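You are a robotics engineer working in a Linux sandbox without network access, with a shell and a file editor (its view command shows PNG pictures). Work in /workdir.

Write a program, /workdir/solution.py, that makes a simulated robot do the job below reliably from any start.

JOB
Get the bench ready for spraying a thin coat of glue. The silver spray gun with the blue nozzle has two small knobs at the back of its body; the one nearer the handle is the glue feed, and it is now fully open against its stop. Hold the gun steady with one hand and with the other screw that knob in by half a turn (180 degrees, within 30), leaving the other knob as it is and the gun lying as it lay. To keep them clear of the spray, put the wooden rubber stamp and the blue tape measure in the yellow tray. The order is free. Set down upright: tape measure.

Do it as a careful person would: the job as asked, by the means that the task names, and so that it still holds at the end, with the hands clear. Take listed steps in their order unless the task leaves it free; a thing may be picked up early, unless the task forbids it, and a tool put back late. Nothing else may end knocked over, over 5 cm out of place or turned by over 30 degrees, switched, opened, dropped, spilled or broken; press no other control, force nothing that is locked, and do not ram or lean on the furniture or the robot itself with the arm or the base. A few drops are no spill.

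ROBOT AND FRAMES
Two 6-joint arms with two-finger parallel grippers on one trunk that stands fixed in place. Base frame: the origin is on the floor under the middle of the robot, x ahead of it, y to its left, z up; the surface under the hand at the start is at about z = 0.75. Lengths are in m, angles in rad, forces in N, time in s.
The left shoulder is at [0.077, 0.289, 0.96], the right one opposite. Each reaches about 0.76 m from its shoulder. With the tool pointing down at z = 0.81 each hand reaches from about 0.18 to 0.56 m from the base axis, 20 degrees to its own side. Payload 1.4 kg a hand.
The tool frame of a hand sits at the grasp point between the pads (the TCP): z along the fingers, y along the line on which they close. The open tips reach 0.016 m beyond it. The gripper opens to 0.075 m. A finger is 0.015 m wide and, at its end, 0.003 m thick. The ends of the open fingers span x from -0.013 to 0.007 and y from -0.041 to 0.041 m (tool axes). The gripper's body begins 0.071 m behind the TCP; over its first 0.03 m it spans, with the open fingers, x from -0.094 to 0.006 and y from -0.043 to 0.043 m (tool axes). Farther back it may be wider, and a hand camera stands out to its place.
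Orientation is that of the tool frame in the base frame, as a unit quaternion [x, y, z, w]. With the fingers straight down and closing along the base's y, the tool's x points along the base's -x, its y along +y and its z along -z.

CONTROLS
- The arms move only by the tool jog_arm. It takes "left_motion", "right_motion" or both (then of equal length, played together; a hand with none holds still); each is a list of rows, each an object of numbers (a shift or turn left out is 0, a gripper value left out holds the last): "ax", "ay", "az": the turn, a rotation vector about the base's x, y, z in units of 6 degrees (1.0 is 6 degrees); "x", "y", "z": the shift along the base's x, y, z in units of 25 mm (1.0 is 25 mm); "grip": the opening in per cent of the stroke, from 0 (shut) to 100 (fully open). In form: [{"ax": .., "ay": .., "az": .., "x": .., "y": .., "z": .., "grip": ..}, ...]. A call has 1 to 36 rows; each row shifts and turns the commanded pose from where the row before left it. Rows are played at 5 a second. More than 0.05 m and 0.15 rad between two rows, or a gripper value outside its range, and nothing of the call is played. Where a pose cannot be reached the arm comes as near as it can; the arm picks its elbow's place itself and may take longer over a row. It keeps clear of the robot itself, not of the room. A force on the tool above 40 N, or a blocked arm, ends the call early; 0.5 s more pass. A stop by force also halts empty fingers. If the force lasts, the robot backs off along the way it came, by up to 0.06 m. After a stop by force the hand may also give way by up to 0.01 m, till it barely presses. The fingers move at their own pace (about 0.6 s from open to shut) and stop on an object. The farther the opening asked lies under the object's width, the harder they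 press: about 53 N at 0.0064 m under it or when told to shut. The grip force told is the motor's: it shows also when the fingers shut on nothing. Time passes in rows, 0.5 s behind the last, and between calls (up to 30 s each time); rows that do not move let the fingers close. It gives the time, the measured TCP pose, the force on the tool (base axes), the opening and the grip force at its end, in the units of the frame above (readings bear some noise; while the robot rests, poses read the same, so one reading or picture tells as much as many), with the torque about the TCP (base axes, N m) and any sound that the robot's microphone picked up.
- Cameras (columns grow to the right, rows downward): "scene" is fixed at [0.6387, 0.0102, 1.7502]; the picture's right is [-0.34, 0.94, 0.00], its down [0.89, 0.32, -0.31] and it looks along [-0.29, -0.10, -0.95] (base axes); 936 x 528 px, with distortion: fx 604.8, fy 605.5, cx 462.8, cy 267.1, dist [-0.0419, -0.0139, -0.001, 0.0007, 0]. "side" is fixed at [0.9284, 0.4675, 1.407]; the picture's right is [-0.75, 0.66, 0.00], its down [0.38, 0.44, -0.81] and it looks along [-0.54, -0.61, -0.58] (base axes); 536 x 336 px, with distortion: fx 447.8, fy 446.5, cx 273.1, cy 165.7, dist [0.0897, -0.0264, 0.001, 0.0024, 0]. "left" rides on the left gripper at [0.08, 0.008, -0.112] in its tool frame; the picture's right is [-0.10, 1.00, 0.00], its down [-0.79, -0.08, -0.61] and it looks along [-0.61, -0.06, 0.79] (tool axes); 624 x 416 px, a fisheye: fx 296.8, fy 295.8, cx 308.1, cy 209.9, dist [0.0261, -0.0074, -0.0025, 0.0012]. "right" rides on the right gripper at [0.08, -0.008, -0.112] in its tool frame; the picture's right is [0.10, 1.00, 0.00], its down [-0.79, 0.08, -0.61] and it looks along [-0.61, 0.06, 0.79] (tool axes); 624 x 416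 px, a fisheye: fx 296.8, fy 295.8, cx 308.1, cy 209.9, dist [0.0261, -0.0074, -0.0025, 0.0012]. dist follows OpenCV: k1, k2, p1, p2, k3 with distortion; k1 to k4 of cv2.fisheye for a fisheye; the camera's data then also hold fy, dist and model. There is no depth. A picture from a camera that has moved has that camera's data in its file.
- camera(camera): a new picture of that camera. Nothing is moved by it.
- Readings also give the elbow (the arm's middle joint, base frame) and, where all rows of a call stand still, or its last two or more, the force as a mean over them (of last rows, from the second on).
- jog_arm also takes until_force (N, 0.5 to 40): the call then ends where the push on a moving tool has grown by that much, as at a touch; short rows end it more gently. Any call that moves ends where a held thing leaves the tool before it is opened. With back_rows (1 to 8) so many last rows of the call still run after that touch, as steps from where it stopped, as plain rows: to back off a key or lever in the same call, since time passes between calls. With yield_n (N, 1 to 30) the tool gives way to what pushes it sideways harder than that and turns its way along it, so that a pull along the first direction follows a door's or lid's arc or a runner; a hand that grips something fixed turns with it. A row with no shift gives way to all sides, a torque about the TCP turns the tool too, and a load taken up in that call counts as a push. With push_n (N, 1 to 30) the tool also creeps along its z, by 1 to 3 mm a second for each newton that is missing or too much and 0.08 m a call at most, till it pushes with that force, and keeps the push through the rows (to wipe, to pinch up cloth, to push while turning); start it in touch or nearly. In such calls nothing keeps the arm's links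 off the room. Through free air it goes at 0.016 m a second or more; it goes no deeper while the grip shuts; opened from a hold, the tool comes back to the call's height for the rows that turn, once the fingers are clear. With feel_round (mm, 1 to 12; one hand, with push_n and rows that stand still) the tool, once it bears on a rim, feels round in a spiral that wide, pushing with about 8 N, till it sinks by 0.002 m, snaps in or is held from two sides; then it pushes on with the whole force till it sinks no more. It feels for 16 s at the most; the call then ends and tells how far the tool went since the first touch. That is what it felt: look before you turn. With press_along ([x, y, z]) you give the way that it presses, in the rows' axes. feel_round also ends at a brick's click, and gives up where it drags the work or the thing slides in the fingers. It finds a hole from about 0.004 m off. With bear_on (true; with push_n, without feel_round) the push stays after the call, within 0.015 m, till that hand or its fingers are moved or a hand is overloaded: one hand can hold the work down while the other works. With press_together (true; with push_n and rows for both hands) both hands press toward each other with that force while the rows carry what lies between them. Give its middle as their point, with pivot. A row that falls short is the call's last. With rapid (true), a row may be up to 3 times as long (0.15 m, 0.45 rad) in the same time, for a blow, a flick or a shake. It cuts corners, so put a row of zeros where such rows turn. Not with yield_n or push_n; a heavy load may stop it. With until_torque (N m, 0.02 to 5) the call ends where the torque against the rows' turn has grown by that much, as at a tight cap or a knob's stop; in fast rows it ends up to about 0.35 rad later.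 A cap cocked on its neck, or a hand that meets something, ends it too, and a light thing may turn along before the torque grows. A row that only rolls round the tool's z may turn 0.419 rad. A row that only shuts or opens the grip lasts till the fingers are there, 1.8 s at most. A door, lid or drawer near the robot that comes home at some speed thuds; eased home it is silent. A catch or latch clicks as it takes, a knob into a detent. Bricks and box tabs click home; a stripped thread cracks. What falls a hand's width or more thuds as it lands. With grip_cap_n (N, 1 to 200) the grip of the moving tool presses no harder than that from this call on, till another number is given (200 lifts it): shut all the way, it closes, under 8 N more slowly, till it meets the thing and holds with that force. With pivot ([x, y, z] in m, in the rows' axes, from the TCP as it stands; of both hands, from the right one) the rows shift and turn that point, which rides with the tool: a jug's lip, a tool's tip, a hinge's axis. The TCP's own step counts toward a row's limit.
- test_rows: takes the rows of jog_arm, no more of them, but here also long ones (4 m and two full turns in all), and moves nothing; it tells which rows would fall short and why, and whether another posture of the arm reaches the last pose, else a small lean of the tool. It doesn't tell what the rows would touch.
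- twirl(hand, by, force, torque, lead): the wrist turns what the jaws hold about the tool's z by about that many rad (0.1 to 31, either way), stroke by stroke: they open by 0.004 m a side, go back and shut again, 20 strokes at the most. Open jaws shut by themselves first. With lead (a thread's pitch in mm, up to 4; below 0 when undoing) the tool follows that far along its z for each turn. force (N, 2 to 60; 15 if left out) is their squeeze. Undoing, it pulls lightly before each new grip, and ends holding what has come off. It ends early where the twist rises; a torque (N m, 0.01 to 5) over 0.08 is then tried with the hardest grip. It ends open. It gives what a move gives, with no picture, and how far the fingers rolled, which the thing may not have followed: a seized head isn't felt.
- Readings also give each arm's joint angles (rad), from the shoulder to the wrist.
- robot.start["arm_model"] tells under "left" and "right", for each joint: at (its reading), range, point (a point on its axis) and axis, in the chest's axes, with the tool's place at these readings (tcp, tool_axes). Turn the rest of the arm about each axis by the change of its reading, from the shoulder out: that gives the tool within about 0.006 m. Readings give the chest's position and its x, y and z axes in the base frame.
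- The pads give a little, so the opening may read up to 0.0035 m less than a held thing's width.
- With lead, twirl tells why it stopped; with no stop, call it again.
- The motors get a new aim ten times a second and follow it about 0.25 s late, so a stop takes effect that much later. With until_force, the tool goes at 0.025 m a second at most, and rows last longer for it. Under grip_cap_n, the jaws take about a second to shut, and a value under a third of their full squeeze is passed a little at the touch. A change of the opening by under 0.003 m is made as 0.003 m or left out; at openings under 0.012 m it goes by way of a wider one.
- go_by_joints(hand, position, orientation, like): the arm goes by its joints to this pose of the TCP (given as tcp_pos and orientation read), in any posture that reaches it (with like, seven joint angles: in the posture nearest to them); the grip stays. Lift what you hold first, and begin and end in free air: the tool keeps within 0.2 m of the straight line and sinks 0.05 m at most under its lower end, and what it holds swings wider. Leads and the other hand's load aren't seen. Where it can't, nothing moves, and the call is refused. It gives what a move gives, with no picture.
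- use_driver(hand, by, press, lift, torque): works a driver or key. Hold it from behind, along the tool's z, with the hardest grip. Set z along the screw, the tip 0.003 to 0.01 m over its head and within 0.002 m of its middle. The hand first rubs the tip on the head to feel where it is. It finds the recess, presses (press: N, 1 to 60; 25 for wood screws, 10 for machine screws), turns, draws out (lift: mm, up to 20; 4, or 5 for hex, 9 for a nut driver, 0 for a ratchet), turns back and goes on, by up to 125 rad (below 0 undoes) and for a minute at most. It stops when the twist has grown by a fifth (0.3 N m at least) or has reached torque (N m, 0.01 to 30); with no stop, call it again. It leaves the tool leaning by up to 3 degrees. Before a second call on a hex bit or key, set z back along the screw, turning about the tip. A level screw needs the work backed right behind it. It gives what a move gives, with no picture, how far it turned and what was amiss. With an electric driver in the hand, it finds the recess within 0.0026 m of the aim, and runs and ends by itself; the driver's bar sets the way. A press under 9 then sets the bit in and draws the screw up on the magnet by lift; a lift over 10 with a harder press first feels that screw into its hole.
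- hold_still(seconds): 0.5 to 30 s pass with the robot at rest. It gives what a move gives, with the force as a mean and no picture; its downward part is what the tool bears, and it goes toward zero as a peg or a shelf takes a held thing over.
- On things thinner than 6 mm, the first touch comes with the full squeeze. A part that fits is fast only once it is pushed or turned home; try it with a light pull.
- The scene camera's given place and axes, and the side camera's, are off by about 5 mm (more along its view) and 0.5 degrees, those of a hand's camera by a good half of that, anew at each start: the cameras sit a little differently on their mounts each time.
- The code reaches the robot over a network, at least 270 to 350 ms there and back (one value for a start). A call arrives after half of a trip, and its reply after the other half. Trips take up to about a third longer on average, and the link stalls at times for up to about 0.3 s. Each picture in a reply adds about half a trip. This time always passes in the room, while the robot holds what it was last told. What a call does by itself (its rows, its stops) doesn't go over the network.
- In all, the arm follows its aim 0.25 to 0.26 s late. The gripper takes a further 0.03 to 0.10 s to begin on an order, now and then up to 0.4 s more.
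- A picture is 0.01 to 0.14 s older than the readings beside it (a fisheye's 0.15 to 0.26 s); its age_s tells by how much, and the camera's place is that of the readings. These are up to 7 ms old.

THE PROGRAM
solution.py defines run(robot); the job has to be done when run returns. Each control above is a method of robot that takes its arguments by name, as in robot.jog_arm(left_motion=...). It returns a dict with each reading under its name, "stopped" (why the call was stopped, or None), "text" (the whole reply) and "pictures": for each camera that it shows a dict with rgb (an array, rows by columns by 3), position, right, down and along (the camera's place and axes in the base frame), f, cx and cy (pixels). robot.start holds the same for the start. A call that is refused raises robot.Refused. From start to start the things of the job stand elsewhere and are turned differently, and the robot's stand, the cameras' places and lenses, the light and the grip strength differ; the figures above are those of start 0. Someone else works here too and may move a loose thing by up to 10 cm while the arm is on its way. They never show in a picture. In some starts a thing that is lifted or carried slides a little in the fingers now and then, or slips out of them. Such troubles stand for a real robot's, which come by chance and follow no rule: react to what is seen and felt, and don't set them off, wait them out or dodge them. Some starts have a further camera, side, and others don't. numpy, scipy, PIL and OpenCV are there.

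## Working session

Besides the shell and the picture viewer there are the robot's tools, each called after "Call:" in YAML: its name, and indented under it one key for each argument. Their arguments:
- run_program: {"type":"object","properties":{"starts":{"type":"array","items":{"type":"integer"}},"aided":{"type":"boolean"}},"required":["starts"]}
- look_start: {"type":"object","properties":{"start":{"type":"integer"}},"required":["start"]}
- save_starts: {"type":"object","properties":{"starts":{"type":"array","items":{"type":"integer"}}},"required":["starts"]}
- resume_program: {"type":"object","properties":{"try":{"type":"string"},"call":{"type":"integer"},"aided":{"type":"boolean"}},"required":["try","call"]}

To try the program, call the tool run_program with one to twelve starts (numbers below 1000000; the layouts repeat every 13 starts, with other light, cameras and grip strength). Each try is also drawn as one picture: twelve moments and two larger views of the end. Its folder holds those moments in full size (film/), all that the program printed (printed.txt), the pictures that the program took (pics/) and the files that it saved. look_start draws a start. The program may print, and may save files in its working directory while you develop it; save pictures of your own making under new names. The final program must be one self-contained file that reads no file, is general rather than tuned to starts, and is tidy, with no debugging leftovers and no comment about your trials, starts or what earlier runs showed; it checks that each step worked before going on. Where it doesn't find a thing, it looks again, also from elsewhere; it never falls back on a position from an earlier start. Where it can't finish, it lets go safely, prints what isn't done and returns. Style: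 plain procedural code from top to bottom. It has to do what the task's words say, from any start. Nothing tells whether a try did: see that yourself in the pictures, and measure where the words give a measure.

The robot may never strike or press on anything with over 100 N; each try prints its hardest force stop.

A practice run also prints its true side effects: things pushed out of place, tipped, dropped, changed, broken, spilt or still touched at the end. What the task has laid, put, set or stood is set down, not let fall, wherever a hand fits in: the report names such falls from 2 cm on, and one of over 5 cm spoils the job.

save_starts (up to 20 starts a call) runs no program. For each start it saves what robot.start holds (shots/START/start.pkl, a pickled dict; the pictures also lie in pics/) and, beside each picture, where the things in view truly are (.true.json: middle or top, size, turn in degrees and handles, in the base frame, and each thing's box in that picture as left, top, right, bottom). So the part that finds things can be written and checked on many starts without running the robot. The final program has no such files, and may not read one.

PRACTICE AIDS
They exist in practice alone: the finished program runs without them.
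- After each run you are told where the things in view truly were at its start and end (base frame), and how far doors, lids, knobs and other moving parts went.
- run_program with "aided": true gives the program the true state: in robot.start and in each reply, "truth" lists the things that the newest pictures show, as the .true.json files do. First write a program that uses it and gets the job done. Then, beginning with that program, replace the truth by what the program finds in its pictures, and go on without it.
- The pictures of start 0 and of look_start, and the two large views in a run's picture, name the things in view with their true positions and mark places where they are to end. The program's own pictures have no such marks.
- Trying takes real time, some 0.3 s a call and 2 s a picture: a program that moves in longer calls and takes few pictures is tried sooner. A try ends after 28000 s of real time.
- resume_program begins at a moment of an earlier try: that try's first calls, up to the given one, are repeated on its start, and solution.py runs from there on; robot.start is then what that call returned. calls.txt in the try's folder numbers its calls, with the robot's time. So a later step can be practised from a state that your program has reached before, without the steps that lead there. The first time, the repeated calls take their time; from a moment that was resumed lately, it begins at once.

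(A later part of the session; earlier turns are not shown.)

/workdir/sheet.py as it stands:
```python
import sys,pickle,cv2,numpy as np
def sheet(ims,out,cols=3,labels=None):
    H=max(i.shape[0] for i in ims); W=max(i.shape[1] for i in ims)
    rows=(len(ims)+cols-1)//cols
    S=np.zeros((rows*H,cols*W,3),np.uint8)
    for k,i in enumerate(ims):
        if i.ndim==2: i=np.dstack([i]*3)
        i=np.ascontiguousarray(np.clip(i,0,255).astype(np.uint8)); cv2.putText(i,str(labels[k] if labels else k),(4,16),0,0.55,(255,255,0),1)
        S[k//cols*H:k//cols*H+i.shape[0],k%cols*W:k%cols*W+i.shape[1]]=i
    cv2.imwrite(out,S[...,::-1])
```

```bash
cd /workdir; cat src/e_find.py src/f_stow.py
```

```text
# ---------------------------------------------------------------------- finding things on the bench

def make_thing(name, shape, band, patch, size, sure, period=180, rests=(np.eye(4),), **more):
    """A thing shows a patch of this size whose shade lies above the bench's by band. sure is the least score of a fit."""
    bulk = make_bulk([(body.min(0), body.max(0)) for body in shape.bodies])
    return SimpleNamespace(**{**dict(name=name, shape=shape, band=band, patch=np.array(patch) * MM, size=size * MM,
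                                     sure=sure, period=period, rests=rests, bulk=bulk), **more})


GUN_FROM_ABOVE, GUN_FROM_HOOK = gun_shapes()
GUN = make_thing("spray gun", GUN_FROM_ABOVE, (0.1, 1.3), (130, 0, 8), 8, 0.5, 360, [pose([0, 0, 0.015], turn(Y, -4))])
TRAY = make_thing("tray", tray_shape(), (0.04, 0.12), (0, 0, 20), 45, 0.7, bulk=tray_walls())
STAMP = make_thing("stamp", stamp_shape(), (0.03, 0.23), (0, 0, 35), 13, 0.68,
                   hold=62 * MM * Z, width=29 * MM, yaws=range(0, 360, 30), rolls=(0,), rises=(0,))
TAPE = make_thing("tape measure", tape_shape(), (0.25, 0.55), (0, 0, 40), 16, 0.72,
                  hold=38 * MM * Z, width=32 * MM, yaws=(0, 180), rolls=(0, -12, 12), rises=(0, 14, 28))
ON_END = make_thing(TAPE.name, tape_shape(turn(Y, -90)), TAPE.band, (0, 0, 40), 16, TAPE.sure, 360,
                    hold=35 * MM * Z, width=32 * MM, tilts=(82,))
ON_TOP = make_thing(TAPE.name, tape_shape(turn(Y, 180)), TAPE.band, (0, 0, 40), 16, TAPE.sure,
                    hold=32 * MM * Z, width=32 * MM, tilts=(82, -82))
ON_SIDE = make_thing(TAPE.name, tape_shape(turn(X, 90)), TAPE.band, (0, 0, 25), 22, TAPE.sure, 360,
                     hold=19 * MM * Z, width=64 * MM, tilts=(82, -82))
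THINGS = (GUN, TRAY, TAPE, STAMP)
BENCH_AREA = (0.15, 0.75, -0.4, 0.35)
BARE_BENCH = (0.22, 0.5, -0.35, 0.22)
GRID = 3 * MM
LOOKOUTS = ((0.28, 0.2, 0), (0.3, 0.04, 0), (0.42, 0.14, 5), (0.56, 0.14, 25))  # x, y to the hand's side, pitch


def around(frame, reach):
    """The part of the bench within reach of a pose."""
    area = np.repeat(frame[:2, 3], 2) + [-reach, reach, -reach, reach]
    return np.clip(area, np.repeat(BENCH_AREA[::2], 2), np.repeat(BENCH_AREA[1::2], 2))


def bench_grid(cam, area, height, blockers):
    """Points over an area of the bench, their pixels, and which of them the camera sees."""
    xs, ys = np.mgrid[area[0]:area[1]:GRID, area[2]:area[3]:GRID]
    points = np.dstack([xs, ys, np.full_like(xs, BENCH + height)])
    pixels = project(cam, points)
    covered = hidden(cam["position"], points.reshape(-1, 3), blockers).reshape(xs.shape)
    return points, pixels, in_view(cam, pixels) & ~covered


def likeness(cam, thing, blockers):
    """For each pixel, from 0 to 1, how much it has of the thing's shade."""
    image = shaded(cam, thing.shape.shade)
    _, pixels, seen = bench_grid(cam, BARE_BENCH, 0, blockers)
    values = np.sort(sample(image, pixels)[seen] if seen.sum() > 300 else image.ravel())
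    third = len(values) // 3
    commonest = values[np.argmin(values[third:] - values[:-third]) + third // 2]
    return np.clip((image - commonest - thing.band[0]) / (thing.band[1] - thing.band[0]), 0, 1)


def patches(cam, image, thing, area, blockers, count):
    """The places in the area where a patch of the thing's size stands out most."""
    points, pixels, seen = bench_grid(cam, np.add(area, [-0.1, 0.1, -0.1, 0.1]), thing.patch[2], blockers)
    top_view = sample(image, pixels) * seen
    inner, outer = (cv2.GaussianBlur(top_view, (0, 0), k * thing.size / GRID) for k in (1, 1.8))
    seen &= np.all((points[..., :2] > area[::2]) & (points[..., :2] < area[1::2]), -1)
    contrast = (inner - outer) * seen
    peaks = (contrast > 0.03) & (contrast == cv2.dilate(contrast, np.ones((9, 9))))
    return points[peaks][np.argsort(-contrast[peaks])[:count]]


def overlap(cam, image, shape, frame):
    """How well the shape's silhouette agrees with the patch of its shade that it lies on, from 0 to 1."""
    silhouette = np.zeros(image.shape, np.uint8)
    for body in shape.bodies:
        cv2.fillConvexPoly(silhouette, cv2.convexHull(np.int32(project(cam, place(frame, body)).round())), 1)
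    inside = silhouette > 0
    margin = 30 * MM * cam["f"] / length(frame[:3, 3] - cam["position"])
    shown = (image > 0.5) & (cv2.distanceTransform(1 - silhouette, cv2.DIST_L2, 3) < margin)
    labels = cv2.connectedComponents(np.uint8(shown))[1]
    patch = binary_fill_holes(np.isin(labels, np.unique(labels[inside & shown])))
    return (patch & inside).sum() / max((patch | inside).sum(), 1)


def spread(cam):
    """How far a resting thing may seem to be off its guessed place and off the level."""
    return [0.015, 0.015, 0.008, 0.05, 0.05, 0.2] if cam["model"] == "fisheye" else [0.015, 0.015, 0.001, 0.005, 0.005, 0.2]


def search(cam, thing, area=BENCH_AREA, blockers=(), count=8, yaws=None):
    """Fits of the thing anywhere in the area, the best first."""
    image = likeness(cam, thing, blockers)
    yaws, fits = yaws or range(0, thing.period, 12), []
    for point, rest in product(patches(cam, image, thing, area, blockers, count), thing.rests):
        scale = cam["f"] / length(point - cam["position"])
        blur = max(1.2, 0.13 * thing.size * scale)
        centred = pose(-place(rest, thing.patch) * [1, 1, 0]) @ rest
        frames = [standing(point, yaw) @ centred for yaw in yaws]
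        for start in match(cam, 0.3 * image, thing.shape, frames, (10 * MM + thing.size) * scale, blur, blockers)[:4]:
            fit = refine(cam, thing.shape, start, spread(cam), blockers, [max(3, k * blur) for k in (3, 2, 1.5, 1, 1)])
            filled = overlap(cam, image, thing.shape, fit.frame) if thing.shape.plain else fit.support
            fit.score = (fit.support + filled) / 2 * min(1, fit.share / 0.8)
            fits.append(fit)
    return sorted(fits, key=lambda fit: -fit.score)


def views(rig):
    """Pictures of the bench, each with the area to search and what blocks the view."""
    yield look(rig, "scene"), BENCH_AREA, []
    for hand, side in zip(HANDS, (1, -1)):
        for x, y, pitch in LOOKOUTS:
            swing(rig, hand, tool([x, y * side, BENCH + 0.18], -15 * side, pitch), free=True)
            cam = look(rig, hand)
            yield cam, around(tcp(rig, hand), 0.2), gripper_solids(fingers_pose(rig, hand, cam), opening(rig, hand))
        park(rig, hand)
    if "side" in rig.robot.start["pictures"]:
        yield look(rig, "side"), BENCH_AREA, []


def misses(rig, thing, frame):
    """How often a hand has come for the thing at this place and not seen it."""
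    return sum(length(frame[:2, 3] - spot) < 0.03 for spot in rig.missed[thing.name])


def survey(rig, things=THINGS):
    """Where the things are, by name. It looks on until it is sure of each; what no camera finds is left out."""
    places, scores = {}, {thing.name: 0.8 * thing.sure for thing in THINGS}
    for cam, area, blockers in views(rig):
        for thing in [thing for thing in things if scores[thing.name] < thing.sure]:
            for fit in search(cam, thing, area, blockers):
                score = fit.score - 0.1 * misses(rig, thing, fit.frame)
                if score > scores[thing.name]:
                    places[thing.name], scores[thing.name] = fit.frame, score
        if all(scores[thing.name] >= thing.sure for thing in THINGS):
            break
    for hand in HANDS:
        park(rig, hand)
    return places


def sight(cam, thing, guess, blockers):
    """The thing as a hand's camera shows it at or near the guess, or None."""
    def merit(fit):
        return fit.support * min(1, fit.share / 0.3) - length(difference(fit.frame, guess)[:2])

    scale = cam["f"] / length(guess[:3, 3] - cam["position"])
    offsets = np.linspace(-0.048, 0.048, 5)
    nearby = [pose([x, y, 0]) @ guess @ pose(rotation=turn(Z, yaw)) for x, y, yaw in product(offsets, offsets, (-7, 0, 7))]
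    starts = [guess] + match(cam, shaded(cam, thing.shape.shade), thing.shape, nearby, 0.016 * scale, 3, blockers)[:4]
    reaches = np.geomspace(np.clip(thing.size * scale / 2, 10, 40), 3, 8)
    fits = [refine(cam, thing.shape, start, spread(cam), blockers, reaches) for start in starts]
    if max(map(merit, fits)) < 0.7:
        fits += [fit for fit in search(cam, thing, around(guess, 0.14), blockers, 3) if fit.score > thing.sure]
    best = max(fits, key=merit)
    twins = [best.frame @ pose(rotation=turn(Z, yaw)) for yaw in range(0, 360, thing.period)]
    return min(twins, key=lambda frame: length(difference(frame, guess)[3:])) if merit(best) > 0.55 else None


# ---------------------------------------------------------------------- putting a thing in the tray
# Grasps are poses of the fingers in the thing's frame, spots are poses of the thing in the tray's frame.

CONTACT = np.array([-8, 0, -5]) * MM
PICK_PLAY, RELEASE_PLAY = 32 * MM, 20 * MM  # how much wider than the thing the fingers open
PICKING_HAND, RELEASING_HAND = hand_bulk(TAPE.width + PICK_PLAY), hand_bulk(TAPE.width + RELEASE_PLAY)
STAND = make_bulk([(BEAM.min(0), BEAM.max(0))])
TRAY_FLOOR = 4 * MM
HOVER = 0.11
CARRY_HEIGHTS = (0.068, 0.11)


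def grasp_on(thing, yaw, pitch, roll, rise):
    return tool(thing.hold + rise * MM * Z, yaw, pitch, roll) @ pose(-CONTACT)


def in_tray(frame, tray):
    return bool(np.all(abs(place(invert(tray), frame[:3, 3])[:2]) < [0.095, 0.065]))


def obstacles(places, *but):
    names = set(places) - {thing.name for thing in but}
    return [(STAND, np.eye(4))] + [(thing.bulk, places[thing.name]) for thing in THINGS if thing.name in names]


def squeeze(room, wanted=22 * MM):
    """The cost of passing this near to something."""
    return max(0.0, wanted - room) / MM if room > 5 * MM else np.inf


def strain(rig, hand, target):
    """The cost of a pose to the arm; infinite where the hand could not work there and just above."""
    _, spare, twist = stance(rig, hand, raised(target, CARRY_HEIGHTS[1]))
    return abs(twist) / 30 + max(0.0, 0.06 - spare) / 0.005 if spare > 0.018 and abs(twist) < 105 else np.inf


def effort(rig, hand, target, others):
    """The cost of coming down to a pose with the open hand."""
    cost = strain(rig, hand, target)
    if cost == np.inf or solve(rig, hand, raised(target, HOVER)) is None:
        return np.inf
    return cost + squeeze(gap(PICKING_HAND, target, others))


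def tray_spots(thing, places):
    """Spots with their cost, the best first: clear of the walls, of other things and of the work on the gun."""
    tray, others = places[TRAY.name], obstacles(places, thing)
    if GUN.name in places:
        others += [(PICKING_HAND, places[GUN.name] @ grasp) for grasp in (hook_grasp(), knob_grasp(FIRST_ROLL, 12))]
    spots = [standing((x * MM, y * MM), yaw, TRAY_FLOOR)
             for x, y, yaw in product(range(-60, 61, 10), (-24, -12, 0, 12, 24), range(0, 180, 15))]
    spots = np.array([spot for spot in spots if gap(thing.bulk, spot, [(TRAY.bulk, np.eye(4))]) > 8 * MM])
    costs = np.array([squeeze(gap(thing.bulk, tray @ spot, others)) + abs(spot[1, 3]) / 0.02 for spot in spots])
    if not any(is_stowed(other, places) for other in (TAPE, STAMP)):
        apart = length(spots[:, None, :2, 3] - spots[:, :2, 3])
        costs += (costs + np.maximum(0.1 - apart, 0) / 0.004).min(1)
    return [(costs[i] - costs.min(), spots[i] @ pose(rotation=turn(Z, flip))) for i in costs.argsort() for flip in (0, 180)
            if costs[i] < 100]


def choose_spot(rig, hand, thing, grasp, spots, places, limit=100):
    best = None
    for cost, spot in spots:
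        if cost >= limit:
            break
        target = places[TRAY.name] @ spot @ grasp
        cost += strain(rig, hand, target)
        if cost < limit:
            cost += squeeze(gap(RELEASING_HAND, target, obstacles(places, thing)), 18 * MM)
        if cost < limit and solve(rig, hand, raised(target, CARRY_HEIGHTS[1])) is not None:
            limit, best = cost, spot
    return limit, best


def plan(rig, thing, places):
    """Chooses the hand and the grasp with which the thing is best taken and set in the tray."""
    frame, spots, picks = places[thing.name], tray_spots(thing, places), []
    for hand, yaw, pitch, roll, rise in product(HANDS, thing.yaws, (0, 12, 24, 36), thing.rolls, thing.rises):
        grasp = grasp_on(thing, yaw, pitch, roll, rise)
        cost = effort(rig, hand, frame @ grasp, obstacles(places, thing)) + pitch / 6 + abs(roll) + 1.2 * rise
        picks.append((cost, hand, grasp, grasp_on(thing, yaw, pitch, 0, rise)))
    least, best = 200, None
    for cost, hand, grasp, hold in sorted(picks, key=lambda pick: pick[0]):
        more, spot = choose_spot(rig, hand, thing, hold, spots, places, min(100, least - cost))
        if spot is not None:
            least, best = cost + more, SimpleNamespace(hand=hand, grasp=grasp, hold=hold, spot=spot, to_tray=True)
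    if best is None:
        raise Unfinished(f"neither hand can take the {thing.name} to the tray")
    return best


def aim(rig, hand, fingers):
    """The tool pose that puts the fingers there."""
    return fingers @ invert(rig.arms[hand].fingers)


def sight_thing(rig, hand, thing, guess, load=()):
    """The thing as the hand's camera places it. It has to be about where it was thought to be."""
    leeway = 0.055 + 0.02 * misses(rig, thing, guess)
    for _ in range(2):
        cam = look(rig, hand)
        fingers = fingers_pose(rig, hand, cam)
        blockers = gripper_solids(fingers, opening(rig, hand)) + [faces(place(fingers, body), 6 * MM) for body in load]
        frame = sight(cam, thing, guess, blockers + [faces(BEAM)])
        if frame is not None:
            step = difference(frame, guess)
            if length(step[:2]) < leeway and length(step[3:]) < 8 * leeway:
                return frame
    rig.missed[thing.name].append(guess[:2, 3])
    raise Unfinished(f"the {hand} hand's camera does not see the {thing.name} where it was")


def level(frame):
    return pose(frame[:3, 3], turn(Z, heading(frame)))


def over(rig, hand, target):
    """The target, at the height at which the hand is now."""
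    return raised(target, tcp(rig, hand)[2, 3] - target[2, 3])


def lower(rig, hand, target, grip=None):
    """Lines up over the target and goes straight down to it."""
    settle(rig, hand, over(rig, hand, target), 3 * MM)
    if not move(rig, hand, target, grip, speed=0.06):
        raise Unfinished(f"the {hand} hand was stopped on its way down")


def holds(rig, hand, thing):
    return abs(opening(rig, hand) - thing.width) < 6 * MM and rig.reading[hand + "_grip_force"] > 10


def check_held(rig, hand, thing):
    if not holds(rig, hand, thing):
        raise Unfinished(f"the {thing.name} is not in the fingers")


def pick_up(rig, thing, frame, job):
    """Steers the fingers round the thing by sight and grips it."""
    hand = job.hand
    swing(rig, hand, raised(aim(rig, hand, frame @ job.grasp), HOVER), free=True)
    frame = level(sight_thing(rig, hand, thing, frame))
    move(rig, hand, raised(aim(rig, hand, frame @ job.grasp), 0.058), thing.width + PICK_PLAY)
    frame = level(sight_thing(rig, hand, thing, frame))
    lower(rig, hand, aim(rig, hand, frame @ job.grasp))
    target = aim(rig, hand, level(sight_thing(rig, hand, thing, frame)) @ job.grasp)
    if length(difference(target, tcp(rig, hand))[:3]) > 0.015:
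        raise Unfinished(f"the {thing.name} is not between the fingers")
    settle(rig, hand, target, 1.5 * MM)
    if abs(set_grip(rig, hand, 0, 60) - thing.width) > 0.05 * thing.width + 0.2 * MM:
        set_grip(rig, hand, thing.width + RELEASE_PLAY)
        raise Unfinished(f"the fingers have not closed on the {thing.name} alone")


def slippage(rig, thing, job):
    """How far the held thing has slid down in the fingers, as the hand's camera shows it."""
    check_held(rig, job.hand, thing)
    cam = look(rig, job.hand)
    fingers = fingers_pose(rig, job.hand, cam)
    gripped, blockers = fingers @ invert(job.hold), gripper_solids(fingers, opening(rig, job.hand))
    fits = [refine(cam, thing.shape, raised(gripped, -depth * MM), [3 * MM, 3 * MM, 8 * MM, 0.05, 0.05, 0.05],
                   blockers, (16, 12, 8, 6, 4, 3, 3)) for depth in (0, 12, 24, 36)]
    return max(0.0, gripped[2, 3] - max(fits, key=lambda fit: fit.support).frame[2, 3])


def carry(rig, thing, job, target, others):
    """Takes the held thing to above the target, as low as the things on the way allow; gives its slippage."""
    hand = job.hand
    for height in CARRY_HEIGHTS:
        start, end = (raised(frame, job.home[2, 3] + height - frame[2, 3]) for frame in (tcp(rig, hand), target))
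        way = map(arc(rig, hand, start, end), np.linspace(0, 1, 16))
        if min(min(gap(RELEASING_HAND, frame, others), gap(thing.bulk, frame @ invert(job.hold), others))
               for frame in way) > 18 * MM:
            break
    move(rig, hand, start, speed=0.08, free=True)
    slid = slippage(rig, thing, job)
    if slid > 6 * MM:
        move(rig, hand, raised(start, slid), speed=0.08, free=True)
        check_held(rig, hand, thing)
    swing(rig, hand, raised(end, slid), speed=0.12, free=True)
    return slippage(rig, thing, job)


def set_down(rig, hand, target, slid):
    """Lowers the load until the arm feels it stand, then opens the fingers."""
    for height in np.arange(slid - 2 * MM, -24 * MM, -7 * MM):
        goal = raised(target, height)
        if not move(rig, hand, goal, speed=0.03) or tcp(rig, hand)[2, 3] - goal[2, 3] > 3.5 * MM:
            break
    move(rig, hand, tcp(rig, hand))
    set_grip(rig, hand, opening(rig, hand) + RELEASE_PLAY)


def put_in_tray(rig, thing, places, job):
    hand, tray, spot = job.hand, places[TRAY.name], job.spot @ job.hold
    slid = carry(rig, thing, job, aim(rig, hand, tray @ spot), obstacles(places, thing, TRAY))
    load = [place(invert(raised(job.hold, slid)), body) for body in thing.shape.bodies]
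    tray = sight_thing(rig, hand, TRAY, tray, load)
    lower(rig, hand, raised(aim(rig, hand, tray @ spot), slid + 0.018))
    tray = sight_thing(rig, hand, TRAY, tray, load)
    settle(rig, hand, raised(aim(rig, hand, tray @ spot), slid + 0.014), 3 * MM)
    check_held(rig, hand, thing)
    set_down(rig, hand, aim(rig, hand, tray @ spot), slid)


def put_on_bench(rig, thing, places, job, target):
    slid = carry(rig, thing, job, target, obstacles(places, thing))
    lower(rig, job.hand, raised(target, slid + 0.014))
    set_down(rig, job.hand, target, slid)


def fetch(rig, thing, places, job):
    """One go at moving the thing. If that fails with the thing in hand, it is put back."""
    hand = job.hand
    try:
        pick_up(rig, thing, places[thing.name], job)
        job.home, unloaded = tcp(rig, hand), rig.arms[hand].sag
        try:
            if job.to_tray:
                put_in_tray(rig, thing, places, job)
            else:
                put_on_bench(rig, thing, places, job, aim(rig, hand, job.spot @ job.hold))
        finally:
            if holds(rig, hand, thing):
                put_on_bench(rig, thing, places, job, job.home)
            rig.arms[hand].sag = unloaded
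    finally:
        move(rig, hand, raised(tcp(rig, hand), max(0, BENCH + 0.14 - tcp(rig, hand)[2, 3])), speed=0.08)
        park(rig, hand)


def is_stowed(thing, places):
    return thing.name in places and TRAY.name in places and in_tray(places[thing.name], places[TRAY.name])


def stow(rig, thing, places):
    """Gives where the things are once this one is in the tray, or after six goes at it."""
    for _ in range(6):
        if is_stowed(thing, places):
            break
        try:
            if thing.name in places and TRAY.name in places:
                fetch(rig, thing, places, plan(rig, thing, places))
        except Unfinished as trouble:
            print(f"Looking again: {trouble}.")
            if thing is TAPE and rig.upright:
                rig.upright = stand_up(rig)
        places = survey(rig)
    return places
```

```bash
cd /workdir; cat src/f_turn.py src/g_knob.py src/h_run.py
```

```text
# ---------------------------------------------------------------------- standing the tape measure up again
# A toppled tape measure is taken with the hand leaning one way and set down with the hand leaning the other,
# which turns it on to its next face: from its side on to an end, and from an end on to its base.

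TIP_CONTACT = np.array([-2, 0, 7]) * MM
LIES = (TAPE, ON_END, ON_TOP, ON_SIDE)
LEANS = (44, -38)
BENCH_SPOTS = [standing((x, y), yaw) for x, y, yaw
               in product((0.3, 0.37, 0.44), np.linspace(-0.27, 0.18, 7), range(0, 360, 30))]


def view_tape(rig, places, frame, sides, stand):
    """A picture of the tape measure from the side that is least hidden, and what blocks the view in it."""
    walls = solids_of(obstacles(places, TAPE, GUN), 8 * MM)
    options = []
    for hand, side, askew in product(HANDS, sides, (0, -15, 15, -30, 30)):
        target = frame @ pose(rotation=turn(Z, side + askew)) @ stand
        eye = (raised(target, HOVER) @ invert(rig.arms[hand].mount))[:3, 3]
        covered = hidden(eye, place(frame, TAPE.bulk.points), walls).mean()
        options.append((effort(rig, hand, target, []) + abs(askew) / 4 + 100 * covered, hand, target))
    _, hand, target = min(options, key=lambda option: option[0])
    swing(rig, hand, raised(target, HOVER), free=True)
    cam = look(rig, hand)
    blockers = gripper_solids(fingers_pose(rig, hand, cam), opening(rig, hand)) + [faces(BEAM)]
    park(rig, hand)
    tray = sight(cam, TRAY, places[TRAY.name], blockers)
    return cam, blockers + ([] if tray is None else solids_of([(TRAY.bulk, tray)], MM))


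def best_lie(rig, cam, blockers, frame, lies, yaws=None):
    fits = [(fit, lie) for lie in lies for fit in search(cam, lie, around(frame, 0.06), blockers, 2, yaws)]
    fit, lie = max(fits, key=lambda pair: pair[0].score, default=(None, None))
    if fit is None or fit.support < 0.55:
        rig.missed[TAPE.name].append(frame[:2, 3])
        raise Unfinished(f"the hand's camera does not show clearly how the {TAPE.name} lies")
    return lie, standing(fit.frame[:2, 3], heading(fit.frame))


def inspect(rig, places):
    """How the tape measure lies, and where. From above it shows whether it stands; from the side, on which face."""
    if TAPE.name not in places or TRAY.name not in places:
        raise Unfinished(f"the {TAPE.name} or the {TRAY.name} is not found")
    frame = level(places[TAPE.name])
    lie, seen = best_lie(rig, *view_tape(rig, places, frame, (0, 180), tool([0, 0, 0.04], pitch=6)), frame, LIES)
    if lie is not ON_SIDE:
        frame = standing(frame[:2, 3], heading(seen))
        view = view_tape(rig, places, frame, (-90, 90), tool([-0.06, 0, 0.03], pitch=24))
        lie, seen = best_lie(rig, *view, frame, LIES[:3], [heading(seen) + yaw for yaw in (0, 180)])
    return lie, standing(frame[:2, 3], heading(seen))


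def turning_grasps(lie):
    """Leaning grasps, each with the pose that the thing has on a spot when the hand leans the other way."""
    for tilt in lie.tilts:
        for yaw, pitch in zip((0, 180) if tilt > 0 else (180, 0), LEANS):
            yield tool(lie.hold, yaw, pitch) @ pose(-TIP_CONTACT), pose(36 * MM * Z, turn(Y, tilt)) @ pose(-lie.hold)


def plan_turn(rig, lie, places):
    """Chooses how to turn the thing. Where the hand has no room to lean, it is first moved to where it has."""
    frame, others = places[lie.name], obstacles(places, lie)
    turning = list(turning_grasps(lie))
    shifting = [(tool(share * lie.hold, yaw, pitch) @ pose(-TIP_CONTACT), np.eye(4))
                for share, yaw, pitch in product((1, 1.6), (0, 180), (0, 20))]
    rooms = [squeeze(gap(lie.bulk, spot, others), 0.05) + 20 * length(difference(spot, frame)[:2]) for spot in BENCH_SPOTS]
    onward = [60 + min(effort(rig, hand, spot @ turning[0][0], others) for hand in HANDS) for spot in BENCH_SPOTS]
    least, best = 200, None
    for (grasps, costs), hand in product([(turning, np.array(rooms)), (shifting, np.add(rooms, onward))], HANDS):
        for grasp, after in grasps:
            pick = effort(rig, hand, frame @ grasp, others)
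            for i in costs.argsort():
                if pick + costs[i] >= least:
                    break
                spot = BENCH_SPOTS[i] @ after
                cost = pick + costs[i] + effort(rig, hand, spot @ grasp, others)
                if cost < least:
                    least, best = cost, SimpleNamespace(hand=hand, grasp=grasp, hold=grasp, spot=spot, to_tray=False)
    if best is None:
        raise Unfinished(f"neither hand can take the toppled {lie.name}")
    return best


def stand_up(rig):
    """Sees how the tape measure lies after a mishap, and turns it until it is upright. Tells whether it is."""
    for _ in range(8):
        try:
            places = survey(rig, THINGS + LIES[1:])
            lie, places[TAPE.name] = inspect(rig, places)
            if lie is TAPE:
                return True
            fetch(rig, lie, places, plan_turn(rig, lie, places))
        except Unfinished as trouble:
            print(f"Looking again: {trouble}.")
    return False


# ---------------------------------------------------------------------- the glue knob
# The knob lies too near the bench to be taken end on. The left hand holds the gun by its hook and
# tips its back a few millimetres off the bench. The right hand takes the knob from above with the
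# corners of its fingertips, behind the other knob, and rolls about the knob's axis in short strokes.
# Grasps are poses in the gun's frame.

HALF_TURN = 180
FIRST_ROLL, SWING = -8, 36
KNOB_WIDTH = (14 * MM, 19 * MM)
KNOB_OPENING = 30 * MM
HOOK_WIDTH = (4 * MM, 11 * MM)
HOOK_OPENING = 20 * MM
TIP_CORNER = np.array([-5.9, 0, 16]) * MM


def knob_grasp(roll, back=0, up=0):
    corner = np.array([-17 - back, 0, -3 + up]) * MM
    return pose(rotation=turn(X, roll)) @ tool(corner, pitch=27) @ pose(-TIP_CORNER)


def hook_grasp(back=0):
    return tool(np.array([45, 47, 1]) * MM, pitch=12, roll=-50) @ pose(np.array([3, 0, -10.5 - back]) * MM)


def tipped(gun, degrees=11.5):
    """The gun turned about the line on which its nozzle and its handle rest."""
    rest = pose(np.array([130, 0, -19]) * MM)
    return gun @ rest @ pose(rotation=turn((X + Y) / np.sqrt(2), degrees)) @ invert(rest)


def roll_of(fingers):
    return np.degrees(np.arctan2(fingers[2, 1], fingers[1, 1]))


def miss(fingers, grasp):
    """How far the fingertips are off a grasp, in mm: along the gun, across the jaws and upward."""
    return (place(fingers, TIP_CORNER) - place(grasp, TIP_CORNER)) @ turn(X, roll_of(grasp)) / MM


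def fit_gun(cam, shape, guess, blockers, afar):
    """The best fit close to the guess. The search is widened from afar, or where that fit is poor."""
    image = shaded(cam, shape.shade)
    fits = [refine(cam, shape, start, [5 * MM] * 3 + [0.015] * 3, blockers, prior=guess)
            for start in [guess] + match(cam, image, shape, [guess], 24, 2, blockers, level=False)]
    best = max(fits, key=lambda fit: fit.support)
    if afar or best.support < 0.42:
        fits = [refine(cam, shape, start, [12 * MM] * 3 + [0.06] * 3, blockers)
                for start in match(cam, image, shape, variants(cam, guess), 70, 2, blockers, level=False)[:6]]
        best = max([best] + [fit for fit in fits if fit.support > best.support + 0.03], key=lambda fit: fit.support)
    return best


def sight_gun(rig, hand, gun, afar=False):
    """The gun as this hand's camera places it, and the pose of the fingers on the gun."""
    shape, least = (GUN_FROM_HOOK, 0.48) if hand == "left" else (GUN_FROM_ABOVE, 0.38)
    for _ in range(2):
        cam = look(rig, hand)
        fingers = fingers_pose(rig, hand, cam)
        blockers = gripper_solids(fingers, opening(rig, hand))
        if hand == "right":
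            blockers += gripper_solids(gun @ hook_grasp(), opening(rig, "left"))
        found = fit_gun(cam, shape, gun, blockers, afar)
        if found.support > least:
            return found.frame, invert(found.frame) @ fingers
        afar = True
    raise Unfinished(f"the {hand} hand's camera has lost the gun")


def on_gun(rig, hand, gun, grasp):
    return aim(rig, hand, gun @ grasp)


def steer(rig, hand, gun, grasp, tolerance, grip=None, speed=0.06, tries=4):
    """Brings the fingers to a pose on the gun by sight; gives the gun and whether they got there."""
    move(rig, hand, on_gun(rig, hand, gun, grasp), grip, speed)
    for attempt in range(tries):
        if attempt:
            settle(rig, hand, on_gun(rig, hand, gun, grasp), min(tolerance) * MM / 2, tries=2)
        gun, fingers = sight_gun(rig, hand, gun)
        if np.all(abs(miss(fingers, grasp)) < tolerance):
            return gun, True
    return gun, False


def hold_gun(rig, gun):
    """Pinches the gun's hook with the left hand; gives the gun as that hand sees it."""
    swing(rig, "left", raised(on_gun(rig, "left", gun, hook_grasp(60)), 0.09), free=True)
    gun, _ = sight_gun(rig, "left", gun, afar=True)
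    move(rig, "left", on_gun(rig, "left", gun, hook_grasp(60)), free=True)
    gun, _ = sight_gun(rig, "left", gun, afar=True)
    gun, _ = steer(rig, "left", gun, hook_grasp(30), (5, 5, 5), grip=HOOK_OPENING)
    for _ in range(4):
        gun, _ = steer(rig, "left", gun, hook_grasp(13), (3, 2.5, 3))
        gun, there = steer(rig, "left", gun, hook_grasp(), (4.5, 3, 2), speed=0.03, tries=3)
        if there and HOOK_WIDTH[0] < set_grip(rig, "left", 0, 35) < HOOK_WIDTH[1]:
            return gun
        set_grip(rig, "left", HOOK_OPENING)
    raise Unfinished("the gun's hook could not be gripped")


def stroke(rig, gun, bend, degrees):
    """One grip and turn of the knob. Gives the gun and the angle by which the knob has turned.

    bend is how far the arm's readings stray from the truth over a full swing.
    """
    gun, _ = steer(rig, "right", gun, knob_grasp(FIRST_ROLL, 9), (3, 4, 4))
    gun, there = steer(rig, "right", gun, knob_grasp(FIRST_ROLL), (1.8, 2.5, 3), speed=0.02)
    turned = 0.0
    if there and KNOB_WIDTH[0] < set_grip(rig, "right", 0, 20) < KNOB_WIDTH[1]:
        before = invert(gun) @ tcp(rig, "right") @ rig.arms["right"].fingers
        end = advance(gun, bend * degrees / SWING)
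        follow(rig, "right", lambda share: on_gun(
            rig, "right", between(gun, end, share), pose(rotation=turn(X, share * degrees)) @ before), 12)
        turned = roll_of(invert(end) @ tcp(rig, "right")) - roll_of(before)
        if opening(rig, "right") < KNOB_WIDTH[0]:
            turned /= 2
    set_grip(rig, "right", KNOB_OPENING)
    move(rig, "right", on_gun(rig, "right", advance(gun, bend * turned / SWING), knob_grasp(FIRST_ROLL + turned, 12)),
         speed=0.03)
    move(rig, "right", on_gun(rig, "right", gun, knob_grasp(FIRST_ROLL, 12)))
    set_grip(rig, "right", OPEN)
    return gun, turned


def turn_knob(rig, gun):
    for up in (110, 50):
        swing(rig, "right", on_gun(rig, "right", gun, knob_grasp(0, 25, up)), free=True)
        gun, _ = sight_gun(rig, "right", gun, afar=True)
    ahead, _ = steer(rig, "right", gun, knob_grasp(FIRST_ROLL + SWING, 12, 16), (5, 5, 4))
    gun, _ = steer(rig, "right", ahead, knob_grasp(FIRST_ROLL, 12, 16), (5, 5, 4))
    bend = difference(ahead, gun)
    for _ in range(8):
        left = HALF_TURN - rig.turned
        if left < 7:
            return
        if not HOOK_WIDTH[0] < opening(rig, "left") < HOOK_WIDTH[1]:
            raise Unfinished("the gun has slipped from the left hand")
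        gun, turned = stroke(rig, gun, bend, min(SWING, left))
        rig.turned += turned
    raise Unfinished("the knob could not be turned all the way")


def back_off(rig, hand, *shifts):
    for shift in shifts:
        move(rig, hand, pose(shift) @ tcp(rig, hand), speed=0.06)
    park(rig, hand)


def work_knob(rig, gun):
    """One go at the knob. However it ends, the gun is laid back and both hands are taken away."""
    try:
        seen = hold_gun(rig, gun)
        lying = tcp(rig, "left")
        try:
            lifted = tipped(seen) @ invert(seen) @ lying
            move(rig, "left", lifted, speed=0.02)
            settle(rig, "left", lifted, 1.5 * MM)
            turn_knob(rig, tipped(gun))
        finally:
            if tcp(rig, "right")[2, 3] < BENCH + 0.15:
                set_grip(rig, "right", max(KNOB_OPENING, opening(rig, "right")))
                back_off(rig, "right", -0.012 * gun[:3, 0] + 0.01 * Z, 0.11 * Z)
            park(rig, "right")
            move(rig, "left", lying, speed=0.02)
            settle(rig, "left", lying, 1.5 * MM)
    finally:
        set_grip(rig, "left", max(HOOK_OPENING, opening(rig, "left")))
        back_off(rig, "left", -0.04 * tcp(rig, "left")[:3, 2], 0.11 * Z)


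def feed_is_set(rig):
    return abs(rig.turned - HALF_TURN) < 15


def set_glue_feed(rig, places):
    """Gives where the things are once the knob is turned, or after five goes at it."""
    for _ in range(5):
        if feed_is_set(rig):
            break
        try:
            if GUN.name in places:
                work_knob(rig, places[GUN.name])
        except Unfinished as trouble:
            print(f"Looking again: {trouble}.")
        places = survey(rig)
    return places


# ---------------------------------------------------------------------- the job

def run(robot):
    rig, places = make_rig(robot), {}
    try:
        for hand in HANDS:
            park(rig, hand)
            if not calibrate(rig, hand, look(rig, hand)) and not calibrate(rig, hand, robot.start["pictures"][hand]):
                print(f"The {hand} hand's camera does not show the fingers clearly; going by its given place.")
        places = survey(rig)
        for thing in (TAPE, STAMP):
            places = stow(rig, thing, places)
        places = set_glue_feed(rig, places)
        for thing in (TAPE, STAMP):
            places = stow(rig, thing, places)
    except (Unfinished, robot.Refused) as trouble:
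        print(f"Stopping: {trouble}.")
    for thing in (TAPE, STAMP):
        if not is_stowed(thing, places):
            print(f"Not done: the {thing.name} is not seen in the tray.")
    if not rig.upright:
        print(f"Not done: the {TAPE.name} is not seen to stand upright.")
    if not feed_is_set(rig):
        print(f"Not done: the glue feed is screwed in by only {rig.turned:.0f} degrees.")
```

```bash
cd /workdir; cat dev.py; cat s2.py; grep -l "37\.[0-9]" runs/*/out.txt | head; grep -h -i "grip" runs/024_start410/out.txt | head -20
```

```text
# ---- development hooks
import pickle as _pk, time as _tm
np.set_printoptions(precision=1, suppress=True, linewidth=200, formatter={'float': lambda x: '%5.1f' % x})
LOG = []; TRUE = {}
_look, _refine, _drive, _run = look, refine, drive, run
VERBOSE = False
def look(rig, camera):
    reply = rig.robot.camera(camera=camera); cam = reply['pictures'][camera]; cam['n'] = len(LOG)
    for t in reply.get('truth') or []: TRUE[t['name']] = t
    LOG.append(dict(cam=cam, name=camera, reading={k: v for k, v in rig.reading.items() if k != 'pictures'}, fits=[], truth=dict(TRUE)))
    return cam
def refine(cam, shape, frame, spread, blockers=(), *a, **k):
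    r = _refine(cam, shape, frame, spread, blockers, *a, **k)
    if 'n' in cam:
        m = outline(cam, shape, r.frame, blockers)
        LOG[cam['n']]['fits'].append(dict(frame=r.frame, support=r.support, share=r.share, pixels=m.pixels, start=frame, blockers=blockers))
    return r
def drive(rig, hand, goals, grip=None, **o):
    q0 = posture(rig, hand); ok = _drive(rig, hand, goals, grip, **o)
    odd = [k for k in rig.reading if any(w in k for w in ('reach', 'clear', 'short', 'sound', 'heard'))]
    if VERBOSE or odd or not ok:
        e = difference(forward(rig.arms[hand], goals[-1])[0], tcp(rig, hand))
        print('   t%.0f' % rig.reading['clock'], hand[0], len(goals), 'ask', np.clip((goals[-1] - q0) * 1000, -99, 99), 'short', (goals[-1] - posture(rig, hand)) * 1000, 'mm', e[:3] * 1000, 'F', np.array(rig.reading[hand + '_contact_force']), rig.reading['stopped'] or '', [(k, rig.reading[k]) for k in odd] or '')
    return ok
import builtins as _bi
_OUT = open('out.txt', 'w')
def print(*a, **k): _bi.print(*a, file=_OUT, flush=True)
def run(robot):
    try: _run(robot)
    except Unfinished as e: print('UNFINISHED', e)
    finally:
        for e in LOG: e['cam'] = {k: v for k, v in e['cam'].items() if isinstance(k, str)}
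        _pk.dump(LOG, open('log.pkl', 'wb'))
_set_grip = set_grip
def set_grip(rig, hand, width, force=200):
    w = _set_grip(rig, hand, width, force)
    if width < 0.004: print('  grip', hand, '%.1f mm %.0f N' % (w * 1000, rig.reading[hand + '_grip_force']), rig.reading['stopped'] or '')
    return w
def knobs():
    if 'glue flow knob' not in TRUE: return ''
    k = TRUE['glue flow knob']; return 'TRUE %.1f %s piv %s' % (360 - k['now'], TRUE.get('spray width knob', {}).get('now'), np.array(k['pivot']) * 1000)
if 'sight_gun' in globals():
    _sight, _stroke = sight_gun, stroke
    def sight_gun(rig, hand, gun, afar=False):
        g, f = _sight(rig, hand, gun, afar); e = LOG[-1]
        print('  pic', len(LOG) - 1, hand[0], 'sup', '%.2f (%d)' % ([x['support'] for x in e['fits'] if x['frame'] is g][0], len(e['fits'])), 'moved', difference(g, gun)[:3] * 1000, 'corner', place(f, TIP_CORNER) * 1000, 'roll %.1f' % roll_of(f), 'w %.1f' % (opening(rig, hand) * 1000), knobs())
        return g, f
    def stroke(rig, gun, bend, degrees):
        g, t = _stroke(rig, gun, bend, degrees); print('STROKE asked %.1f turned %.1f sum %.1f' % (degrees, t, rig.turned + t), 'bend', bend * 1000); return g, t

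if 'plan' in globals():
    _plan, _sight2, _search, _set_down, _survey, _settle = plan, sight, search, set_down, survey, settle
    def plan(rig, thing, places):
        job = _plan(rig, thing, places)
        print('PLAN t%.0f' % rig.reading['clock'], thing.name, job.hand, 'lean %.0f' % np.degrees(np.arccos(-job.grasp[2, 2])), 'spot', job.spot[:2, 3] * 1000, '%.0f' % heading(job.spot))
        return job
    def sight(cam, thing, guess, blockers):
        f = _sight2(cam, thing, guess, blockers); e = LOG[cam['n']]
        mine = [x for x in e['fits'] if f is not None and length(x['frame'][:3, 3] - f[:3, 3]) < 1e-9]
        e.setdefault('chosen', []).extend(mine[:1])
        print('  pic', cam['n'], thing.name, 'LOST %.2f' % max(x['support'] for x in e['fits']) if f is None else 'sup %.2f sh %.2f off %s %s z %.0f' % (mine[0]['support'], mine[0]['share'], difference(f, guess)[:3] * 1000, np.degrees(difference(f, guess)[3:]), (f[2, 3] - BENCH) * 1000))
        return f
    def survey(rig, *a):
        p = _survey(rig, *a); print('SURVEY t%.0f pics %d' % (rig.reading['clock'], len(LOG)), {k[:5]: '%.0f %.0f %.0f' % (v[0, 3] * 1000, v[1, 3] * 1000, heading(v)) for k, v in p.items()}); return p
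    def search(cam, thing, *a, **k):
        f = _search(cam, thing, *a, **k)
        if len(a) < 3 and (cam['model'] == 'fisheye' or not f or f[0].score < thing.sure + 0.03): print('  search', cam['n'], LOG[cam['n']]['name'], nm(thing), ['%.2f %.0f %.0f %.0f' % (x.score, *(x.frame[:2, 3] * 1000), heading(x.frame)) for x in f[:1]])
        return f
    _slippage = slippage
    def slippage(rig, thing, job):
        d = _slippage(rig, thing, job); print('     slid %.0f' % (d * 1000)); return d
    def set_down(rig, hand, target, slid):
        _set_down(rig, hand, target, slid); print('  set down: ended', difference(tcp(rig, hand), target)[:3] * 1000)

def nm(t): return 'END' if t is ON_END else 'SIDE' if t is ON_SIDE else 'TOP' if t is ON_TOP else t.name
_inspect, _plan_turn, _put_in_tray = inspect, plan_turn, put_in_tray
def inspect(rig, places):
    global search
    old = search
    def search(cam, thing, *a, **k):
        f = _search(cam, thing, *a, **k); print('  inspect', cam['n'], nm(thing), ['%.2f (%.2f %.2f) %.0f %.0f %.0f' % (x.score, x.support, x.share, *(x.frame[:2, 3] * 1000), heading(x.frame)) for x in f[:1]]); LOG[cam['n']]['search'] = a; return f
    try: lie, f = _inspect(rig, places)
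    finally: search = old
    print('LIE', nm(lie), 't%.0f' % rig.reading['clock']); return lie, f
def plan_turn(rig, lie, places):
    t = _tm.time(); job = _plan_turn(rig, lie, places)
    print('TURN', job.hand, 'pitch %.0f' % np.degrees(np.arcsin(-job.grasp[2, 0])), 'to', job.spot[:2, 3] * 1000, '%.0f' % heading(job.spot), 'tilt %.0f' % np.degrees(np.arccos(job.spot[2, 2])), '%.1f s' % (_tm.time() - t)); return job
TOPPLE = None
if TOPPLE:
    _done = []
    def put_in_tray(rig, thing, places, job):
        if _done: return _put_in_tray(rig, thing, places, job)
        _done.append(1); hand, tray = job.hand, places[TRAY.name]
        rng = np.random.default_rng(int(abs(rig.robot.start['left_tcp_pos'][0]) * 1e4))
        start, end = raised(tcp(rig, hand), 0.068), raised(aim(rig, hand, tray @ job.spot @ job.hold), 0.064)
        way = list(map(arc(rig, hand, start, end), np.linspace(0, 1, 60)))
        inside = [np.all(abs(place(invert(tray), f[:3, 3])[:2]) < np.array([0.1, 0.07]) + rng.uniform(*TOPPLE)) for f in way]
        move(rig, hand, start); swing(rig, hand, way[inside.index(True)]); set_grip(rig, hand, OPEN)
        raise Unfinished('test drop')
    def set_glue_feed(rig, places): return places
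import sys,pickle,show
from sheet import sheet
ims=[];lab=[]
kw=eval('dict(%s)'%(sys.argv[3] if len(sys.argv)>3 else ''))
for r,ids in eval(sys.argv[1]):
    L=pickle.load(open(f'runs/{r}/log.pkl','rb'))
    for i in ids: ims.append(show.over(L[i],**kw)); lab.append(f'{r[4:]} {i}')
sheet(ims,'v/a.png',int(sys.argv[2]),lab)
runs/012_start1/out.txt
runs/012_start3/out.txt
runs/012_start7/out.txt
runs/013_start1/out.txt
runs/013_start3/out.txt
runs/013_start7/out.txt
runs/015_start39/out.txt
runs/016_start40/out.txt
runs/017_start46/out.txt
runs/017_start51/out.txt
  grip left 31.7 mm 51 N 
  grip right 29.0 mm 51 N 
```

```bash
cd /workdir; grep -H "grip .* 3[4-9]\.[0-9] mm" runs/*/out.txt; echo; grep -h "^  grip" runs/0{18,19,20,21,22,23,24}*/out.txt | awk '{print int($3*2)/2}' | sort -n | uniq -c
```

```text
runs/012_start1/out.txt:  grip right 37.2 mm 17 N 
runs/012_start1/out.txt:  grip right 37.0 mm 18 N 
runs/012_start1/out.txt:  grip right 37.6 mm 16 N 
runs/024_start415/out.txt:  grip right 34.3 mm 55 N 

      2 6.5
      1 7
     14 8
      5 8.5
      2 9
      1 9.5
     35 16
     90 16.5
      2 27.5
      9 28.5
     21 29
      1 29.5
     37 31.5
      3 32
      1 34
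      1 41.5grep: runs/018*/out.txt: No such file or directory
grep: runs/019*/out.txt: No such file or directory
```

```bash
cd /workdir; grep -H -B6 -A6 "grip .* 41\.[0-9] mm" runs/*/out.txt | cut -c1-220; grep -H "grip .* 27\.[0-9] mm" runs/*/out.txt
```

```text
runs/024_start415/out.txt-  search 52 side tray ['0.57 192 220 -3']
runs/024_start415/out.txt-SURVEY t411 pics 53 {'spray': '548 -101 21', 'tray': '209 248 160', 'tape ': '333 179 61', 'stamp': '428 -203 148'}
runs/024_start415/out.txt-PLAN t411 tape measure left lean 0 spot [-40.0   0.0] 180
runs/024_start415/out.txt-  pic 53 tape measure sup 0.83 sh 1.00 off [  3.0 -15.1   3.0] [ -1.2  -1.6   4.8] z 3
runs/024_start415/out.txt-  pic 54 tape measure sup 0.80 sh 1.00 off [ -1.9   0.1  -2.1] [ -0.6   0.5   1.9] z 1
runs/024_start415/out.txt-  pic 55 tape measure sup 0.86 sh 0.86 off [  0.1  -1.7   2.8] [ -0.5  -0.0   2.4] z 4
runs/024_start415/out.txt:  grip left 41.9 mm 56 N 
runs/024_start415/out.txt-Looking again: the tape measure is not in the fingers.
runs/024_start415/out.txt-  search 56 scene tray ['0.66 191 287 159']
runs/024_start415/out.txt-  search 56 scene tape measure ['0.59 343 173 64']
runs/024_start415/out.txt-  search 57 left tray ['0.49 247 277 78']
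runs/024_start415/out.txt-  search 57 left tape measure ['0.62 325 168 68']
runs/024_start415/out.txt-  search 58 left tray ['0.28 253 282 79']
runs/021_start311/out.txt:  grip right 27.7 mm 56 N 
runs/022_start402/out.txt:  grip right 27.8 mm 56 N 
```

```bash
cd /workdir; sed -i 's/hold=62 \* MM \* Z, width=29 \* MM/hold=62 * MM * Z, width=28.6 * MM/' src/e_find.py; (cat src/[a-z]_*.py; sed 's/^TOPPLE = None/TOPPLE = (-0.025, 0.025)/' dev.py) > solution.py; cat src/[a-z]_*.py > lib.py; python3 -c "import solution"
```

```text
(no output)
```

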